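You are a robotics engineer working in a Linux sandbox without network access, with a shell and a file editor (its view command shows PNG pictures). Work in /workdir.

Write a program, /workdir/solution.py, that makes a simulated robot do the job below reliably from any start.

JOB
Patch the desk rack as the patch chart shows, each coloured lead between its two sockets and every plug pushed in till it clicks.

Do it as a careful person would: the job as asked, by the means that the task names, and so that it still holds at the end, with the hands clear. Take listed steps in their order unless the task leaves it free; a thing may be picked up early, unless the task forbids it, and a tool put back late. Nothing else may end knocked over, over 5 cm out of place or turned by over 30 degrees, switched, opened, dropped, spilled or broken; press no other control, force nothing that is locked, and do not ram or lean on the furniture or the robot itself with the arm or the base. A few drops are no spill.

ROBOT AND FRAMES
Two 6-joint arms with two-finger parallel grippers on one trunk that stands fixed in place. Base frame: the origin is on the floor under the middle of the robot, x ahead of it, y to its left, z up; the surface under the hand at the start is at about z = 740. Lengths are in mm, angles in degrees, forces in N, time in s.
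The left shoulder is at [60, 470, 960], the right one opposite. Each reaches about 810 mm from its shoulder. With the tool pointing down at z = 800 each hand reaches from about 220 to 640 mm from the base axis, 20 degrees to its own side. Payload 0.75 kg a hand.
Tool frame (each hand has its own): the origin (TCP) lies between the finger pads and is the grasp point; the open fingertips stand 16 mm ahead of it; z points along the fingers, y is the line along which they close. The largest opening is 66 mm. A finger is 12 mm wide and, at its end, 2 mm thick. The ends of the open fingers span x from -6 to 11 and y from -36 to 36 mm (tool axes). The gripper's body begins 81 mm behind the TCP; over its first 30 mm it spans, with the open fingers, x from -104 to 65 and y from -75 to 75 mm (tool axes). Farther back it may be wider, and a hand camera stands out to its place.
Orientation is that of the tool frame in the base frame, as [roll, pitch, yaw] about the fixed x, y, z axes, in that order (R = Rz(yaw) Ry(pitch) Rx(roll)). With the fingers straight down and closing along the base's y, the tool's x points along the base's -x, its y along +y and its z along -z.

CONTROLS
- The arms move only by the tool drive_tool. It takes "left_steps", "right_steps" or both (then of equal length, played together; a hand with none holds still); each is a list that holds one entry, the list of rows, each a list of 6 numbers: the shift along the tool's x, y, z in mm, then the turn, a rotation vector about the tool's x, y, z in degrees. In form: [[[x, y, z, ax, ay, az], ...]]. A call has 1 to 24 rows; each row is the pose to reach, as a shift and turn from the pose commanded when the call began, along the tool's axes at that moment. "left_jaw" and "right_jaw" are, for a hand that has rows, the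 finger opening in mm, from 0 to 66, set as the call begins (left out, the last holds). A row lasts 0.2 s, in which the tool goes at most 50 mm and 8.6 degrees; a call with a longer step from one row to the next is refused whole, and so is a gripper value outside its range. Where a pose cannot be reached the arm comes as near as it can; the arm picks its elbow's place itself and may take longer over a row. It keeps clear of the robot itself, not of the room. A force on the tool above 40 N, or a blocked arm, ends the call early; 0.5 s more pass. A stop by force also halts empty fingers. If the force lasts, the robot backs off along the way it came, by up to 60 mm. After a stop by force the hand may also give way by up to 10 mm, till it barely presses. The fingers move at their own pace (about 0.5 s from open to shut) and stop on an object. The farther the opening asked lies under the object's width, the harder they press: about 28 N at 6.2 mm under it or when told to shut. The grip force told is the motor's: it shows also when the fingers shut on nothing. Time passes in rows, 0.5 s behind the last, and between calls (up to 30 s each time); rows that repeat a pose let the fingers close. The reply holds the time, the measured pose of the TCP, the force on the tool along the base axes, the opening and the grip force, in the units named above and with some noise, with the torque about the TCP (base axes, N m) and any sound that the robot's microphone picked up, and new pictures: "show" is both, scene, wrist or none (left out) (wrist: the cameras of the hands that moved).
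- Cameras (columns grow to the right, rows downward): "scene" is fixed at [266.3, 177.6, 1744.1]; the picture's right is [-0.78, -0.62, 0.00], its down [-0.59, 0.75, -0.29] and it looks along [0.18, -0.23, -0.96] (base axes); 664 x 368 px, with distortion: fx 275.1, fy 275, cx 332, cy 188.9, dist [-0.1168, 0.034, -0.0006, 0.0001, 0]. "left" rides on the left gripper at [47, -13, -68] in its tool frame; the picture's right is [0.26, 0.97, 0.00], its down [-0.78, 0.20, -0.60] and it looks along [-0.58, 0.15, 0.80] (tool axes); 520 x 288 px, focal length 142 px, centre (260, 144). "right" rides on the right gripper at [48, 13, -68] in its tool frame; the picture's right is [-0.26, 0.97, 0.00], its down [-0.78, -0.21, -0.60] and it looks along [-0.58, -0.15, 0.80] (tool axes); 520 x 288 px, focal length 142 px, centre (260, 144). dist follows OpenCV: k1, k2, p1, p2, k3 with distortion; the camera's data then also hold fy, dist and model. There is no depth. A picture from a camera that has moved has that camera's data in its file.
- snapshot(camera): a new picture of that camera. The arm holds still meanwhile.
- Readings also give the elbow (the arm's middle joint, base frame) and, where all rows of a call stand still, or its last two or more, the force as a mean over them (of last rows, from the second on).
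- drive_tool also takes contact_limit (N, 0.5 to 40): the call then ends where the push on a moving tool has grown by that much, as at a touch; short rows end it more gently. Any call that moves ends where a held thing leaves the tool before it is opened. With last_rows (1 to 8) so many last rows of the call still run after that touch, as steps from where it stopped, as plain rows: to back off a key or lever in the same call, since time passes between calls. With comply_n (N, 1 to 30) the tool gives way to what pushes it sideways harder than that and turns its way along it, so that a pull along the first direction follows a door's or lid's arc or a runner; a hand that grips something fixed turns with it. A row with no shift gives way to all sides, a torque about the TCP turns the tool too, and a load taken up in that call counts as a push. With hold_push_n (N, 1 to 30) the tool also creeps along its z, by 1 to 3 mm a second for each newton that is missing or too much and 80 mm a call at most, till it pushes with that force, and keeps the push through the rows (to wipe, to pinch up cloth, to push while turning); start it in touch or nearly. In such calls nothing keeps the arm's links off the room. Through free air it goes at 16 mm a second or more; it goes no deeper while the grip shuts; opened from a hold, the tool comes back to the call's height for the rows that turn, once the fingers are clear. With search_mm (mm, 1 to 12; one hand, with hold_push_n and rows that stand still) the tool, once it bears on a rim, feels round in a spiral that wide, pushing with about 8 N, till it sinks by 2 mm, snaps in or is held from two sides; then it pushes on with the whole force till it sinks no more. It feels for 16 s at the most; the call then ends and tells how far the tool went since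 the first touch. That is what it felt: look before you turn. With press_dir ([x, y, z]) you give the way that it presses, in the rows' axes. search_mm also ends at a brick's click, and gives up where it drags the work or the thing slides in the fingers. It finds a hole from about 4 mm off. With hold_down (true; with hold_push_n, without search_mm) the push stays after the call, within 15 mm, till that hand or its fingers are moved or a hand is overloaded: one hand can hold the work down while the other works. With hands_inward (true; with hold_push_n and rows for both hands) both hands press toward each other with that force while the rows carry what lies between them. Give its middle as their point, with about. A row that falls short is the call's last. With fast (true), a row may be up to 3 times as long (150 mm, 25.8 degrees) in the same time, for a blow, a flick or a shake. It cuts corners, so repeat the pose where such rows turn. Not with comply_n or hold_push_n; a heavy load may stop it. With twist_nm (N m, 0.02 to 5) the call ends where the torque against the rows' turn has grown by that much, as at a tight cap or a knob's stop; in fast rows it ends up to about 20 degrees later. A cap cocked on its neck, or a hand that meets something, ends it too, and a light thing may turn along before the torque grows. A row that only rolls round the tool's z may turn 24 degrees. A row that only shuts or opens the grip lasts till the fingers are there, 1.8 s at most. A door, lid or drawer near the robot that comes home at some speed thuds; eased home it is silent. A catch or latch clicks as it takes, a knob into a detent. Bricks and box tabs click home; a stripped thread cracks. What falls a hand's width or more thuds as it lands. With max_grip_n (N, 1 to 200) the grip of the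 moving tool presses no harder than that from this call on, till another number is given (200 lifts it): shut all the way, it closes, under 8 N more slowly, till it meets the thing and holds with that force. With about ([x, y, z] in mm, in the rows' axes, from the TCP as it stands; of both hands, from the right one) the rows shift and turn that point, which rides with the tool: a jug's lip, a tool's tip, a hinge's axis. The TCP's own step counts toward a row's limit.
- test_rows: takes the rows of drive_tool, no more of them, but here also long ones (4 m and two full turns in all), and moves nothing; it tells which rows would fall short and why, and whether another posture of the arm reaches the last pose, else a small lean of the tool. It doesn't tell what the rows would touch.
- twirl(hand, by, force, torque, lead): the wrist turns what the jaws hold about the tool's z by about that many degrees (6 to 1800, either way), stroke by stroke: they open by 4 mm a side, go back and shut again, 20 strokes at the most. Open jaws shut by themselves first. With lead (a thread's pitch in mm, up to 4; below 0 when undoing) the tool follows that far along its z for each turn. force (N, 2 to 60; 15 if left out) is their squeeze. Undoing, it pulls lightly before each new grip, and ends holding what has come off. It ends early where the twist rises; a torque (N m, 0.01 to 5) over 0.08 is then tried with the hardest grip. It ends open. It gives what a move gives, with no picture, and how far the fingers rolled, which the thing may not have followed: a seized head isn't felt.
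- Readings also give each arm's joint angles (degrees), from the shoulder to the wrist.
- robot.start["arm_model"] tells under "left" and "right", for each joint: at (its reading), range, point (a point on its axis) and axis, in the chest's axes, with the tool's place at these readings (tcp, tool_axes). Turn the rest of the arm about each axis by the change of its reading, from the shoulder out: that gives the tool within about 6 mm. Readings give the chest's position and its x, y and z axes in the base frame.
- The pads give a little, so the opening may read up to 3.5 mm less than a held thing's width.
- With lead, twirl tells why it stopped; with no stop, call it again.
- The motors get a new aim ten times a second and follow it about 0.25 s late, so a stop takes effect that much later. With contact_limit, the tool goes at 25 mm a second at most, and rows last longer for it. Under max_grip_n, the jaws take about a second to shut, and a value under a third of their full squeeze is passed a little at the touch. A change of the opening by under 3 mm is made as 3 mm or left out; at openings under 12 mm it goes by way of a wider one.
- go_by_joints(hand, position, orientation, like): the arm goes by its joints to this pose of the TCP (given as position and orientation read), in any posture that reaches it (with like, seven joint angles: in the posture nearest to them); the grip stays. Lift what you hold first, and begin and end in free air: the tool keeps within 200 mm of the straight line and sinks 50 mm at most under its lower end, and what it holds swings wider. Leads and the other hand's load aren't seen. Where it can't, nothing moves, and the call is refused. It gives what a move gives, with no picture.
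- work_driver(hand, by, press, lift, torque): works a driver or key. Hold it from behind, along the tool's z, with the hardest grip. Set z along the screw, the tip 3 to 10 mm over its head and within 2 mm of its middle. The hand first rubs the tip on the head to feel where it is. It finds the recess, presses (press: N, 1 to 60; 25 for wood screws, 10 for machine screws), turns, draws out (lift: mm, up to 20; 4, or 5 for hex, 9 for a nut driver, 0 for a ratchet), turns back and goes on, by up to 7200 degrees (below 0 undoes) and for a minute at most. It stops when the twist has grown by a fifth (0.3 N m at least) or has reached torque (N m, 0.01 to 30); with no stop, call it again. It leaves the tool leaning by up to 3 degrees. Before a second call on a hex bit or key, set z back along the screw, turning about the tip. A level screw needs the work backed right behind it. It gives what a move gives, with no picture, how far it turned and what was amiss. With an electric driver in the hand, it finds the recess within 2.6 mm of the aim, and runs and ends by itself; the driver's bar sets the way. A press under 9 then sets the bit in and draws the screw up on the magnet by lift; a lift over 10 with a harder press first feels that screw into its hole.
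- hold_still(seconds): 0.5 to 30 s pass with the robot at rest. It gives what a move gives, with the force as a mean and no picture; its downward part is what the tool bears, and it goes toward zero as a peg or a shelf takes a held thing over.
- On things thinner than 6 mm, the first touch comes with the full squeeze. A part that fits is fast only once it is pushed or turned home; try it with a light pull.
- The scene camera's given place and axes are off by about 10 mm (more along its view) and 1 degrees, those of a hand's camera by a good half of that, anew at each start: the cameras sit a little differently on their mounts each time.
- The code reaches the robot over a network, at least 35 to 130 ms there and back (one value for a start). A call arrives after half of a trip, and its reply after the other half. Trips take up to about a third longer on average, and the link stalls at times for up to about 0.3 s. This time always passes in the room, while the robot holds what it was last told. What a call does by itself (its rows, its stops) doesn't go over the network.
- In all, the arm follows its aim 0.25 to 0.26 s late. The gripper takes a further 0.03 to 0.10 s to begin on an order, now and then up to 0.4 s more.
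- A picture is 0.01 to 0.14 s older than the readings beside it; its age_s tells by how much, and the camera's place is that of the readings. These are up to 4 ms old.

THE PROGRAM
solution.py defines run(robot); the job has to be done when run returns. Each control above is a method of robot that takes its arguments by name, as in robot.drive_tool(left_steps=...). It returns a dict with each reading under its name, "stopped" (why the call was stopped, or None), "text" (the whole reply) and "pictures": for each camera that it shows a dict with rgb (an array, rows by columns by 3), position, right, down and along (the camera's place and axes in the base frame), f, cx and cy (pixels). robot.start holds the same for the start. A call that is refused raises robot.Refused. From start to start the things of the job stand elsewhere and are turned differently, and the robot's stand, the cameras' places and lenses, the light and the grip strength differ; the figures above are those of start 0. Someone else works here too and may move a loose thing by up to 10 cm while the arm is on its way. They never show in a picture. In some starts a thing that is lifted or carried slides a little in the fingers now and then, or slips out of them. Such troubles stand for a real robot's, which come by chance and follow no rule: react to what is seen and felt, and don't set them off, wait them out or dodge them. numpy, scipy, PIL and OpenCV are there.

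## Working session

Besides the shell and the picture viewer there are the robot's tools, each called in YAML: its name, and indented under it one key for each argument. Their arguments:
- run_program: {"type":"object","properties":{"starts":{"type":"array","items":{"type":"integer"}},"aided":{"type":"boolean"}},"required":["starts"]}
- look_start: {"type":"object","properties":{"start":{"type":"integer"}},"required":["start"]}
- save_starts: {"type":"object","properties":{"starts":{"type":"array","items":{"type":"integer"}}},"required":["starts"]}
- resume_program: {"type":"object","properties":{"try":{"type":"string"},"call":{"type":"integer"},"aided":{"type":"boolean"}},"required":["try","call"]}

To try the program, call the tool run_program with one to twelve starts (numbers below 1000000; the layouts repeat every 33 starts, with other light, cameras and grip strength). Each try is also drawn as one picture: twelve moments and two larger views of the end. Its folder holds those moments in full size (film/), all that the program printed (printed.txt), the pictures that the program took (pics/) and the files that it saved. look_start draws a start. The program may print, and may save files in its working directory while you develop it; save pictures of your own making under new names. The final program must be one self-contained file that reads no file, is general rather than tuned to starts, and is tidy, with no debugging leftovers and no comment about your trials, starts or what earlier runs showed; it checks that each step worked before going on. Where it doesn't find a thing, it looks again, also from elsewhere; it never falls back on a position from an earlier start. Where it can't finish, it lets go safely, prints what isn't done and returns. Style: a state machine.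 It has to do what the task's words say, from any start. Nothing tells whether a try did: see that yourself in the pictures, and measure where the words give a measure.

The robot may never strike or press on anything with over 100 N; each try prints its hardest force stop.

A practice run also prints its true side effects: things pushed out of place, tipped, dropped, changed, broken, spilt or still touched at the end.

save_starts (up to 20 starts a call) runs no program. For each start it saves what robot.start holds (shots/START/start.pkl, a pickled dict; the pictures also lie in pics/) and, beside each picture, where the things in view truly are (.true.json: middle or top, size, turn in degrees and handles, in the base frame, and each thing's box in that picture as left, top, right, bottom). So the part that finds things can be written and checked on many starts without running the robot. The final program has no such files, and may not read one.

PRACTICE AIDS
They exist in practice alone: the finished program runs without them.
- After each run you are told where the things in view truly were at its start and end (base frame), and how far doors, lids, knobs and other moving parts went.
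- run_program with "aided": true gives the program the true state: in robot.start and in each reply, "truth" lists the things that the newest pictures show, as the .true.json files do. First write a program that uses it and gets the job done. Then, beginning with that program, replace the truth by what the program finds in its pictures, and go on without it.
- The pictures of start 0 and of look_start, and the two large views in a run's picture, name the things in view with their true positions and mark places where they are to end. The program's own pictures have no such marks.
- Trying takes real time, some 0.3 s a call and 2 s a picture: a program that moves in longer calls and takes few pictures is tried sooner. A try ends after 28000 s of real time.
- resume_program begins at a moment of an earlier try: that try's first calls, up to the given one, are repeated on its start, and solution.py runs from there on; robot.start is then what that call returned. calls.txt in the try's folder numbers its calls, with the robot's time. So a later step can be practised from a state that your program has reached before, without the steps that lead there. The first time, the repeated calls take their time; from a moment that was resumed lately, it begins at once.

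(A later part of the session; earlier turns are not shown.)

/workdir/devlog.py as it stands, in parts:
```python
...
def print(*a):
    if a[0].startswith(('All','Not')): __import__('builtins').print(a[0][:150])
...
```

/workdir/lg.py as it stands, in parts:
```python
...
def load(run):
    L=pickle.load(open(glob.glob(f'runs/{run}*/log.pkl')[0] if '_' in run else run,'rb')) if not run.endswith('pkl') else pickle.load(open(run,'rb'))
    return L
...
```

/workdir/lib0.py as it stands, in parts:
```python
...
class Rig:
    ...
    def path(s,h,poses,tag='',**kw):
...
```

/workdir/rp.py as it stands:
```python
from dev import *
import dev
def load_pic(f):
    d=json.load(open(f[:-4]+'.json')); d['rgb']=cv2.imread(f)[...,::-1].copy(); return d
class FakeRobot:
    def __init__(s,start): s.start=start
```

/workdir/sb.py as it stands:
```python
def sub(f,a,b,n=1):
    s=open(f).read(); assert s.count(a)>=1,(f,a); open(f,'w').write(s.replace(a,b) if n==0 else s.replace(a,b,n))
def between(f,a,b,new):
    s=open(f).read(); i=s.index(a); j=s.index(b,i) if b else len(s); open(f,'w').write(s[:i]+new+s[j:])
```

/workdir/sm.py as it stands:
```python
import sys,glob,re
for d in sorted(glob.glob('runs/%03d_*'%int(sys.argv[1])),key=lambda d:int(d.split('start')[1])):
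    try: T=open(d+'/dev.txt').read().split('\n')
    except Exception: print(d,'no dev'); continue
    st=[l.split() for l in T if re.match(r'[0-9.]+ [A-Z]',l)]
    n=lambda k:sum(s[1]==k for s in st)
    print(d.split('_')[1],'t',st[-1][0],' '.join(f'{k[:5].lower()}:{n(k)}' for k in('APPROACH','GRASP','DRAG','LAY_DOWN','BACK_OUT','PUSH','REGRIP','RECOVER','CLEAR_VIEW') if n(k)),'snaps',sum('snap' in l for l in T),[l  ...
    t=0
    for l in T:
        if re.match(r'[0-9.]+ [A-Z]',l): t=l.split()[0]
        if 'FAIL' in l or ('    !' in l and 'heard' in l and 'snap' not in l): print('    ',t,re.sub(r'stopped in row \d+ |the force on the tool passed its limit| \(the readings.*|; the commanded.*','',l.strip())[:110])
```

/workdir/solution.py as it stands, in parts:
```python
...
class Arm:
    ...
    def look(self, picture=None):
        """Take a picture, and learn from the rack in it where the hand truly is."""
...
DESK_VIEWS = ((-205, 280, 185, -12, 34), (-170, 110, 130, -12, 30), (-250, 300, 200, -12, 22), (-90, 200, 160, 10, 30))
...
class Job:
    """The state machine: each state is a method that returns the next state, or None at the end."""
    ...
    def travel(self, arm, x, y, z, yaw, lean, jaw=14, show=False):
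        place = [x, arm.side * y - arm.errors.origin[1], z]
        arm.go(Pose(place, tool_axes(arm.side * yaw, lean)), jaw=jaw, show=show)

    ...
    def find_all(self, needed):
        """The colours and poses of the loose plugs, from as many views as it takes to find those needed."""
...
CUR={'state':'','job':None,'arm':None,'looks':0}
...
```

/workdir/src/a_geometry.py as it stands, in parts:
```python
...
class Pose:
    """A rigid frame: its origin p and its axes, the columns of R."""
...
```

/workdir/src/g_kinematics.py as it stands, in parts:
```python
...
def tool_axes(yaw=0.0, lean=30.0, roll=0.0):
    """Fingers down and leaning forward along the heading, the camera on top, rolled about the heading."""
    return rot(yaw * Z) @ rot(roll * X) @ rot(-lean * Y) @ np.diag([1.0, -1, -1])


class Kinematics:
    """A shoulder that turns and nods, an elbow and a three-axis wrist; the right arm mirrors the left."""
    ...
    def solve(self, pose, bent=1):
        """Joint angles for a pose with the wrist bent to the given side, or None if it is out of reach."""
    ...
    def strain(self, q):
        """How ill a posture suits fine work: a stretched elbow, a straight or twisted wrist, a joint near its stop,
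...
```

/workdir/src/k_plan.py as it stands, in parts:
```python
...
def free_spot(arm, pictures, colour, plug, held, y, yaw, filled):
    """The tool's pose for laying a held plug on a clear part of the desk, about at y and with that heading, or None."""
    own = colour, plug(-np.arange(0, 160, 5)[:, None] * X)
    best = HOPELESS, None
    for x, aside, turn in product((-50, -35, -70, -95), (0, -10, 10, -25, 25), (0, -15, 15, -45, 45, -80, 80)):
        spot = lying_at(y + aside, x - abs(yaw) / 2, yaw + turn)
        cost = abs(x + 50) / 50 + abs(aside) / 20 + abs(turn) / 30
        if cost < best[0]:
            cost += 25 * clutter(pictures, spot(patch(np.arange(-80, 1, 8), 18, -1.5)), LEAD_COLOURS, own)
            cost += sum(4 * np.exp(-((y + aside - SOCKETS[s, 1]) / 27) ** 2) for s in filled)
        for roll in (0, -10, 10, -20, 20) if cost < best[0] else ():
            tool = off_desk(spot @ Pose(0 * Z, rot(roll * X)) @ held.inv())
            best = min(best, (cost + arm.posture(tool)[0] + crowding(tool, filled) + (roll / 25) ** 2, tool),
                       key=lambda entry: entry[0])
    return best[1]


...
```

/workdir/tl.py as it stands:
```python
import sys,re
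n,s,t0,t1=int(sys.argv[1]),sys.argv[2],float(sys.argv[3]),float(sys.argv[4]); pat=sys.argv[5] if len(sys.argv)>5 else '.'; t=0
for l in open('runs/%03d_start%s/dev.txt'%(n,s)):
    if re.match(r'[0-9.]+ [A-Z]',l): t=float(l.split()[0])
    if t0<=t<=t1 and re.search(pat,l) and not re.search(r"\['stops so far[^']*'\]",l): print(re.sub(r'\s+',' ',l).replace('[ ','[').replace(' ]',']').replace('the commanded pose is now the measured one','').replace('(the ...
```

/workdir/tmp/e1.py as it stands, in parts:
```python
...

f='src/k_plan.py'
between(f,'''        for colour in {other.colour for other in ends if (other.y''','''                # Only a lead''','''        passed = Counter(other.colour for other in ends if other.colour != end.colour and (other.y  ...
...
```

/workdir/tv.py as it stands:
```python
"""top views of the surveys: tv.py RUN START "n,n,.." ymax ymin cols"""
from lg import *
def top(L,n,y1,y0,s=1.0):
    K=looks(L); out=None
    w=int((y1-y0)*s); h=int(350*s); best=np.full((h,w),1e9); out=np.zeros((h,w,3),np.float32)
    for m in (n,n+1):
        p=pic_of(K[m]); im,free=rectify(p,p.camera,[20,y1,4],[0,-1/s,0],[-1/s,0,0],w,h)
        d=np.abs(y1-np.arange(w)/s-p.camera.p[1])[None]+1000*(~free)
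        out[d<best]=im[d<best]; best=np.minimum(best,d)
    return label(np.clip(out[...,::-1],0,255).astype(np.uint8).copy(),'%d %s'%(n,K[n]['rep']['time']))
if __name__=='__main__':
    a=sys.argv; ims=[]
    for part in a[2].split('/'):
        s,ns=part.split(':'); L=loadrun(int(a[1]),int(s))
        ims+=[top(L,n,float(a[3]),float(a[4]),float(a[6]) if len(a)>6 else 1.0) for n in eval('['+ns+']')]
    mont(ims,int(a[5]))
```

```bash
cd /workdir; python od.py 16; python sm.py 16 | grep -v "^start" | cut -c1-110 | awk '{$1="";print}' | sort | uniq -c
```

```text
start1 t1021 All leads are patched.
     y279~416 y234~366 r187/-41>1 r146/-59>2 w22~-55 w72>6 b-135>9 b-91>5 w-68~-105 g-320>11 g-240!in@646~-239 g-227>7 y398/38>3 y294>4 w-108/-36!in@923~-109 w-105>10
start12 t871 All leads are patched.
     y344~432 y297~366 r208>1 r169/-41>2 w15!slip@300 w11~-55 w65>6 y366>3 y353/55>4 g-200>11 b-115>9 b-84>5 w-49~-105 g-279/42>7 w-110/-36>10
start13 t1059 All leads are patched.
     y339~432 y292~366 r170>1 r142/-58>2 w17~-55 w68>6 y366>3 y351/56>4 b-156>9 b-101!slip@589!home@601>5 w-72~-105 g-263/-62>11 w-108/-34!home@796>10 D:g-187 g-149!in@929~-149 g-140/33>7
start18 t824 All leads are patched.
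     y282~416 y273~366 r158>1 r112/-65>2 w30~-55 w69>6 y368>3 y358/67>4 b-78>5 b-109/-38>9 w-67~-105 g-323>11 g-234>7 w-112/-35>10
start19 t1246 All leads are patched.
     y284~416 y242/-43~366 r181>1 r144/-48>2 g-213>11 b-147~-102 b-177>9 b-108/57~-73 b-104/57~-110 b-108/54~-68 b-96/54~-100 b-111/55~-71 b-91/58~-95 b-103/57~-108 b-109/50!slip@772 b-110/57>5 w-33/37~-55 w-2>6 w-56>10 D:g-296 g-421/-34>7 y368>3 y348/54>4
start20 t878 All leads are patched.
     y321~416 y292~366 r150>1 r260/-49!down@249 r256/-51>2 w9>6 b-150/-33>9 b-118>5 g-292>11 g-221!in@612~-222 g-217>7 w-94>10 y367>3 y353/55>4
start21 t778 All leads are patched.
     y283~416 y235~366 r145>1 r135/-56>2 w5>6 g-268~-365 g-215>11 b-147/66>9 b-116/40>5 w-45>10 g-332/-92>7 y365>3 y357/57>4
start24 t1421 Not done or not confirmed: blue plug in 
     y299~416 y255~365 r212>1 r162/-43>2 w29~-55 w74>6 y367>3 y352/55>4 b-138>9 b-100~-58 b-47/44~-51 b-49/38~-53 b-51/38~-55 b-51/38~-54 b-52/36~-53 b-51/38~-52 b-50/38~-50 b-50/38~-50 b-49/39~-49 b-50/38~-50 b-48/38~-48 b-48/38~-48 b-47/39~-47 b-48/39~-48 b-47/38~-47 b-49/38~-49 b-48/38~-47 g-325>11 g-230>7 w-97>10
start25 t918 All leads are patched.
     y298~432!F@90 y262~366 r276>1 r166/-50>2 w2~-55 w49>6 b-160>9 b-215>5 w-76~-105 g-310/-35>11 g-272>7 D:w-110/-33 w-100/-49!in@704~-100 w-120/-69>10 y358>3 y381/64>4
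start27 t1374 Not done or not confirmed: white plug in
     y328~416 y291~366 r130>1 r134/-54!slip@244 r141/-54>2 w-21~-55 w33>6 b-137>9 b-103>5 g-282~-255 g-336>11 g-240>7 w106/71~108 w99/53~100 w92/52~94 w89/47~89 w87/46~88 w85/44~86!room@901 w84/45~85 w103/61~104 w95/54~96 w92/51~93 w88/47~89!room@1112 w86/45~87 w96/56~98 w93/52~95 y365>3 y354/55>4
start30 t1374 Not done or not confirmed: white plug in
     y263~416!F@96 y225/-33~366 r133/33>1 r84/-51>2 w60/-54~-55 w34/-55~-55 b-142>9 w65/-43~105 b-87>5 g-309>11 g-241>7 w103>6 w178~87 w178~87 w136~89 w101~101 w120~119 w141~141 w168/33~168 w182/40~182 w201/52~201 D:w222/64 w188/71~188 w229/100!down@1117 D:w228/100 D:w223/120 y365>3 y356/56>4
start32 t909 All leads are patched.
     w-13/-35~-55 w14>6 b-150>5 b-127/-49>9 y264~416 y219~366 r183>1 r154/-49>2 g-305>11 w-74~-105 g-240!home@663>7 w-112/-37>10 y366>3 y354/55>4
      5  FAIL it doesn't go in
      3  FAIL it isn't home
      1  FAIL lay_down ended early: (left hand): at 40 N
      1  FAIL lay_down ended early: (left hand): at 49 N
      1  FAIL lift ended early: (left hand): the held thing left the tool
      2  FAIL lift ended early: (right hand): the held thing left the tool
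      1  FAIL push ended early: (right hand): the held thing left the tool
      2  FAIL the fingers don't get down round it
      2  FAIL there is no room for the hand
```

```bash
cd /workdir; python tl.py 16 27 0 800 'loose' | cut -c1-170; python tl.py 16 30 0 420 'loose' | cut -c1-170
```

```text
 loose [15, 16] r(-61,96,17) r(-76,145,15) y(-74,295,18) y(-91,345,18) b(-95,-147,-8) b(-92,-99,-9) w(-70,-11,13) w(-83,38,13) g(-48,-348,-17) g(-33,-297,-15) 
 loose [21, 22] r(-76,145,16) r(-62,97,18) y(-59,433,17) y(-70,282,-13) b(-96,-146,-8) b(-92,-98,-8) w(-69,-12,12) w(-83,37,13) g(-49,-348,-16) g(-34,-298,-16) 
 loose [27, 28] r(-62,96,16) r(-76,145,15) y(-58,427,7) y(-52,367,3) b(-92,-98,-7) b(-96,-147,-8) w(-69,-11,13) w(-82,38,13) g(-48,-347,-15) g(-33,-296,-14) 
 loose [37, 38] r(-84,89,-55) y(-58,428,8) y(-51,366,1) b(-92,-98,-7) b(-96,-147,-9) w(-69,-11,12) w(-84,37,9) g(-49,-348,-17) g(-34,-299,-17) 
 loose [42, 43] r(-81,96,-54) y(-58,428,8) y(-51,366,2) b(-91,-98,-8) b(-96,-147,-9) w(-69,-11,12) w(-84,38,9) g(-48,-346,-15) g(-35,-298,-17) 
 loose [52, 53] y(-58,428,8) y(-51,366,1) b(-92,-99,-8) b(-95,-147,-8) w(-84,37,9) w(-69,-11,12) g(-49,-349,-17) g(-34,-296,-15) 
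 loose [58, 59] y(-58,436,11) y(-52,366,2) b(-92,-100,-11) b(-96,-147,-8) w(-52,-62,-3) w(-81,41,11) g(-48,-347,-15) g(-34,-297,-15) 
 loose [68, 69] y(-58,428,8) y(-51,367,3) b(-96,-151,-14) b(-82,-117,-23) g(-48,-348,-16) g(-33,-297,-15) w(-32,-78,-13) 
 loose [78, 79] y(-58,428,8) y(-51,367,2) b(-38,-105,1) g(-48,-348,-16) g(-34,-298,-17) w(-1,-95,-11) 
 loose [88, 89] y(-58,428,8) y(-51,366,2) g(-48,-347,-16) g(-34,-298,-17) w(-69,156,81) 
 loose [94, 95] y(-58,426,7) y(-51,365,1) g(-48,-345,-10) g(-51,-250,5) w(-69,156,81) 
 loose [104, 105] y(-58,427,7) y(-51,366,2) g(-28,-227,13) w(-68,156,81) 
 loose [114, 115] y(-57,429,9) y(-51,366,1) w(-68,157,81) 
 loose [120, 121] y(-58,428,7) y(-52,365,1) w(-68,144,63) 
 loose [126, 127] y(-58,428,8) y(-51,366,1) w(-74,136,61) 
 loose [132, 133] y(-58,428,8) y(-51,366,2) w(-66,130,56) 
 loose [15, 16] r(-65,122,38) r(-89,163,33) y(-89,260,-4) y(-91,210,-2) b(-68,-80,11) b(-59,-130,12) w(-20,-8,4) w(-24,43,3) g(-55,-243,19) g(-38,-293,18) 
 loose [21, 22] r(-64,121,37) r(-88,163,33) y(-63,445,29) y(-92,196,-33) b(-59,-132,11) b(-68,-80,11) w(-24,44,4) w(-21,-8,4) g(-55,-242,20) g(-38,-290,21) 
 loose [27, 28] r(-64,121,37) r(-89,163,33) y(-61,435,10) y(-48,367,2) b(-59,-131,11) b(-69,-81,11) w(-24,43,3) w(-20,-8,4) g(-38,-292,18) g(-56,-241,20) 
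 loose [37, 38] r(-45,41,-55) y(-61,434,9) y(-48,367,3) b(-68,-81,11) b(-58,-132,10) w(-42,12,-48) w(-51,-30,-41) g(-55,-242,19) g(-38,-291,20) 
 loose [47, 48] y(-61,435,10) y(-48,368,3) b(-58,-132,11) b(-69,-80,12) w(-48,76,-50) w(-98,15,-54) g(-38,-291,20) g(-55,-242,20) 
 loose [53, 54] y(-61,435,10) y(-47,367,2) b(-68,-89,9) b(-59,-131,12) w(-3,133,-24) w(-93,-12,-54) g(-38,-293,18) g(-55,-243,19) 
 loose [59, 60] y(-60,434,10) y(-47,367,1) b(-68,-92,6) b(-59,-131,12) w(-7,162,-15) w(-92,26,-42) g(-38,-292,19) g(-55,-243,19) 
 loose [69, 70] y(-61,434,9) y(-48,367,2) b(-52,-60,30) w(-93,26,-44) w(-8,162,-16) g(-55,-242,20) g(-38,-290,21) 
```

```bash
cd /workdir; python tv.py 16 "27:15,58,68,78,88,114/30:15,37,47,59" 330 -380 2 1.1
```

```text
(no output)
```

View /workdir/tmp/m.png

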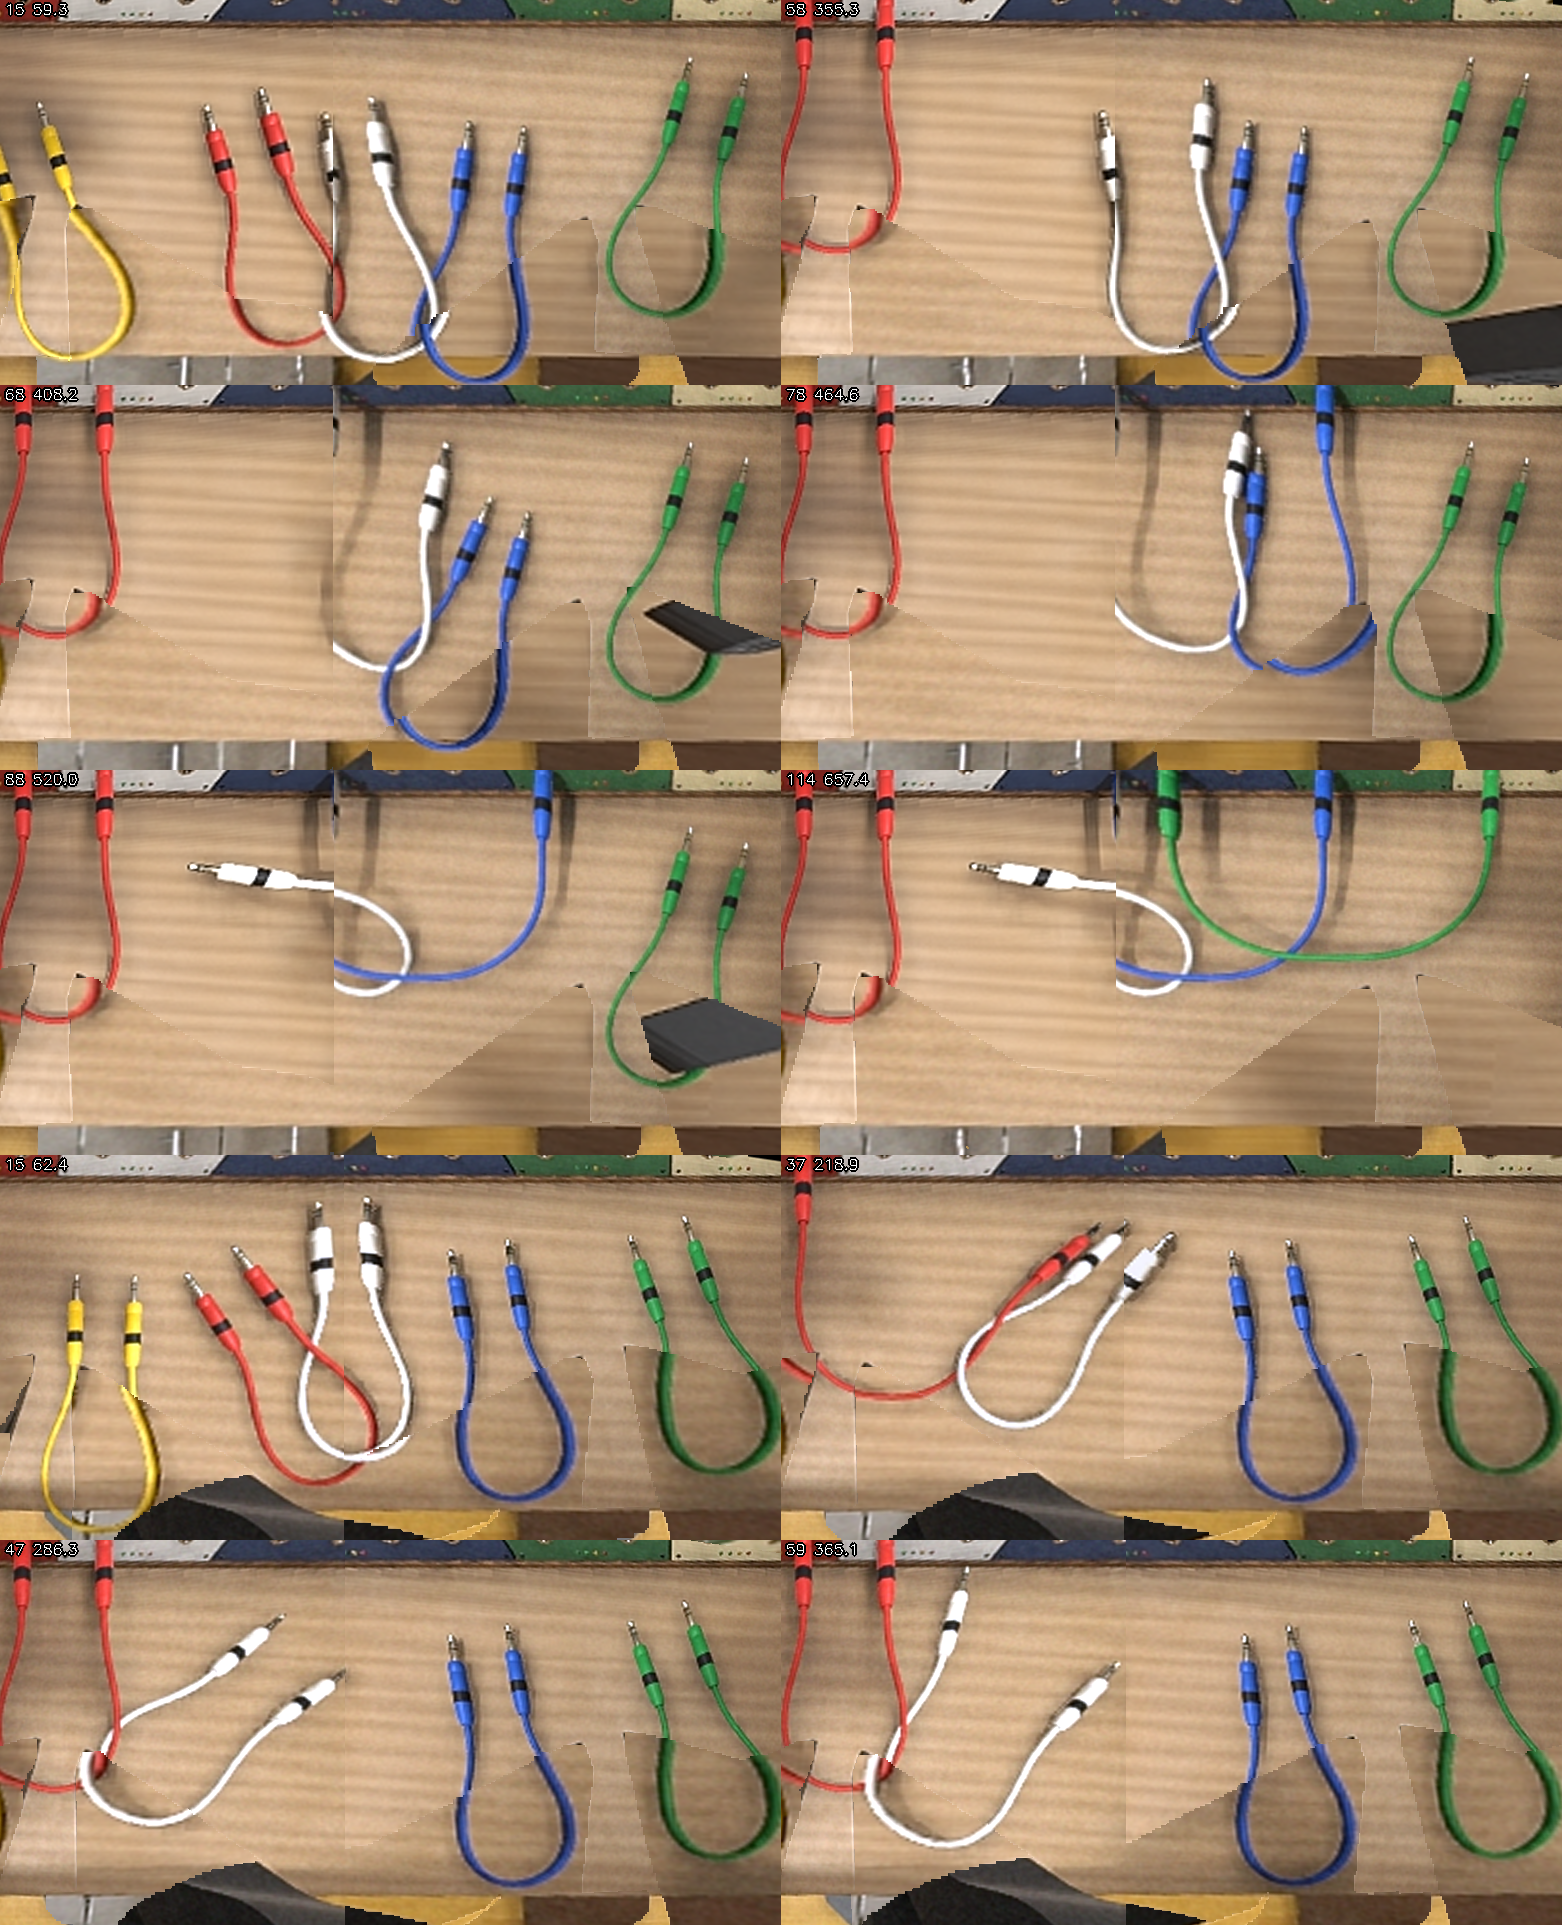

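```bash
cd /workdir; cat fe2.py; cat build.sh; cat > tmp/v1.py <<'E'
import sys; sys.path.insert(0,'.')
from lg import *
st=pickle.load(open('shots/0/start.pkl','rb')); K=Kinematics(st,'left')
for X0 in (505,555):
  for yaw in(-50,-70,-85):
    out=[]
    for y in(430,310,190,70):
        p=Pose([X0-180,y,740+85],tool_axes(yaw,30)); r=[]
        for b in(1,-1):
            q=K.solve(p,b); r.append((round(K.strain(q),1),np.round(q).astype(int).tolist()) if q is not None else (999,None))
        out.append(min(r))
    print(X0,yaw,out)
E
python tmp/v1.py
```

```text
from rp import *
st=pickle.load(open('shots/0/start.pkl','rb')); ORG=pickle.load(open('tmp/ORG.pkl','rb'))
A=[Arm(FakeRobot(st),h) for h in HANDS]
chart={1: "red", 2: "red", 3: "yellow", 4: "yellow", 5: "blue", 9: "blue", 6: "white", 10: "white",7: "green", 11: "green"}
for s in eval('['+sys.argv[1]+']'):
    o=ORG[s]
    for a in A: a.errors=Errors(a.kinematics,o,15)
    PL=Planner(A,chart); t=time.time()
    loose=[(c,level(p.shifted(-o))) for c,p in truth(s)]
    loose=[(c,p if abs(yaw_of(p))<100 else p@Pose([-82,0,0],rot(180*Z))) for c,p in loose]
    ends=[End(c,float(p(-55*X)[1]),float(27*abs(p.R[1,0])),tuple(min(g.cost for g in plug_grips(a,[],c,p,{},[])) for a in A),None,frozenset()) for c,p in loose]
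    print(s,end=' '); T=[]
    for it in range(20):
        W=[s for s in chart if all(e.socket!=s for e in ends)]
        if not W: break
        t=time.time(); r=PL.first_step(ends,W); T.append(time.time()-t)
        if r is None: break
        k,so,spot=r; e=ends[k]
        if len(sys.argv)>2: print('\n   %.1f'%PL.plan.cost,' '.join('%s%d%s'%(ends[k].colour[0],k,'>%d'%so if sp is None else '~%.0f'%sp) for k,so,sp in PL.plan.moves),end=' || ')
        c,ends=PL.shift(ends,k,float(SOCKETS[so,1]) if spot is None else spot,so if spot is None else None)
        if spot is not None: PL.parked[e.colour]+=1
        print('%s%.0f%s%s'%(e.colour[0],e.y,'>%d'%so if spot is None else '~%.0f'%spot,'(%.0f)'%c if c>1.5 else ''),end=' ',flush=True)
    print('| %.0fs max %.0f'%(sum(T),max(T)))
#!/bin/sh
cd /workdir
if [ "$1" = final ]; then cat src/*.py > solution.py
elif [ "$1" = script ]; then (cat src/*.py; sed '/^#SCRIPT/r script.py' devlog.py) > solution.py
else cat src/*.py devlog.py > solution.py; fi
python -c "import solution" && python -m pyflakes solution.py 2>/dev/null; wc -l solution.py
505 -50 [(np.float64(0.6), [-10, 0, 151, -115, -29, -118]), (np.float64(0.7), [23, 2, 149, -102, -14, -102]), (np.float64(3.4), [45, 11, 134, -155, -6, -29]), (np.float64(0.3), [58, 23, 113, -16, 15, -158])]
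505 -70 [(np.float64(1.0), [-13, 4, 145, -129, -40, -126]), (np.float64(0.6), [16, 5, 144, -116, -27, -111]), (np.float64(0.9), [39, 12, 132, -122, -18, -84]), (np.float64(1.9), [53, 23, 112, -151, -18, -43])]
505 -85 [(np.float64(1.2), [-13, 8, 139, -137, -47, -132]), (np.float64(0.9), [13, 8, 139, -126, -36, -117]), (np.float64(0.9), [35, 14, 128, -125, -28, -97]), (np.float64(1.3), [50, 25, 109, -139, -26, -69])]
555 -50 [(np.float64(0.7), [-8, 6, 141, -120, -29, -111]), (np.float64(0.7), [18, 8, 139, -114, -17, -93]), (np.float64(2.4), [39, 15, 126, -148, -10, -41]), (np.float64(107.6), [52, 27, 106, -4, 17, -175])]
555 -70 [(np.float64(1.0), [-11, 11, 134, -131, -41, -120]), (np.float64(0.8), [13, 11, 134, -123, -30, -106]), (np.float64(1.0), [34, 17, 123, -129, -23, -81]), (np.float64(1.8), [47, 28, 104, -150, -23, -47])]
555 -85 [(np.float64(1.3), [-11, 14, 129, -139, -49, -127]), (np.float64(1.0), [11, 14, 129, -131, -39, -113]), (np.float64(1.0), [30, 20, 119, -131, -33, -94]), (np.float64(1.4), [44, 30, 101, -142, -32, -70])]
```

```bash
cd /workdir; python - <<'E'
from sb import *
f='src/k_plan.py'
sub(f,'product((-50, -35, -70, -95),','product((-30, -48, -70, -95),')
sub(f,'x - abs(yaw) / 2, yaw + turn)','x - abs(yaw) / 3, yaw + turn)')
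sub(f,'cost = abs(x + 50) / 50 +','cost = abs(x + 30) / 60 +')
E
cat > tmp/study.py <<'E'
def _survey(self):
    CUR['state']='survey'
    loose=self.find_all(Counter(self.chart.values()))
    CUR['state']='study'
    for arm in self.arms:
        for y in (350,250,150,50):
            self.travel(arm,-185,y,95,0,15,jaw=66,show=True); arm.look()
        self.travel(arm,*DESK_VIEWS[0])
    return None
Job.survey=_survey
E
./build.sh; cat tmp/study.py >> solution.py
```

```text
2197 solution.py
```

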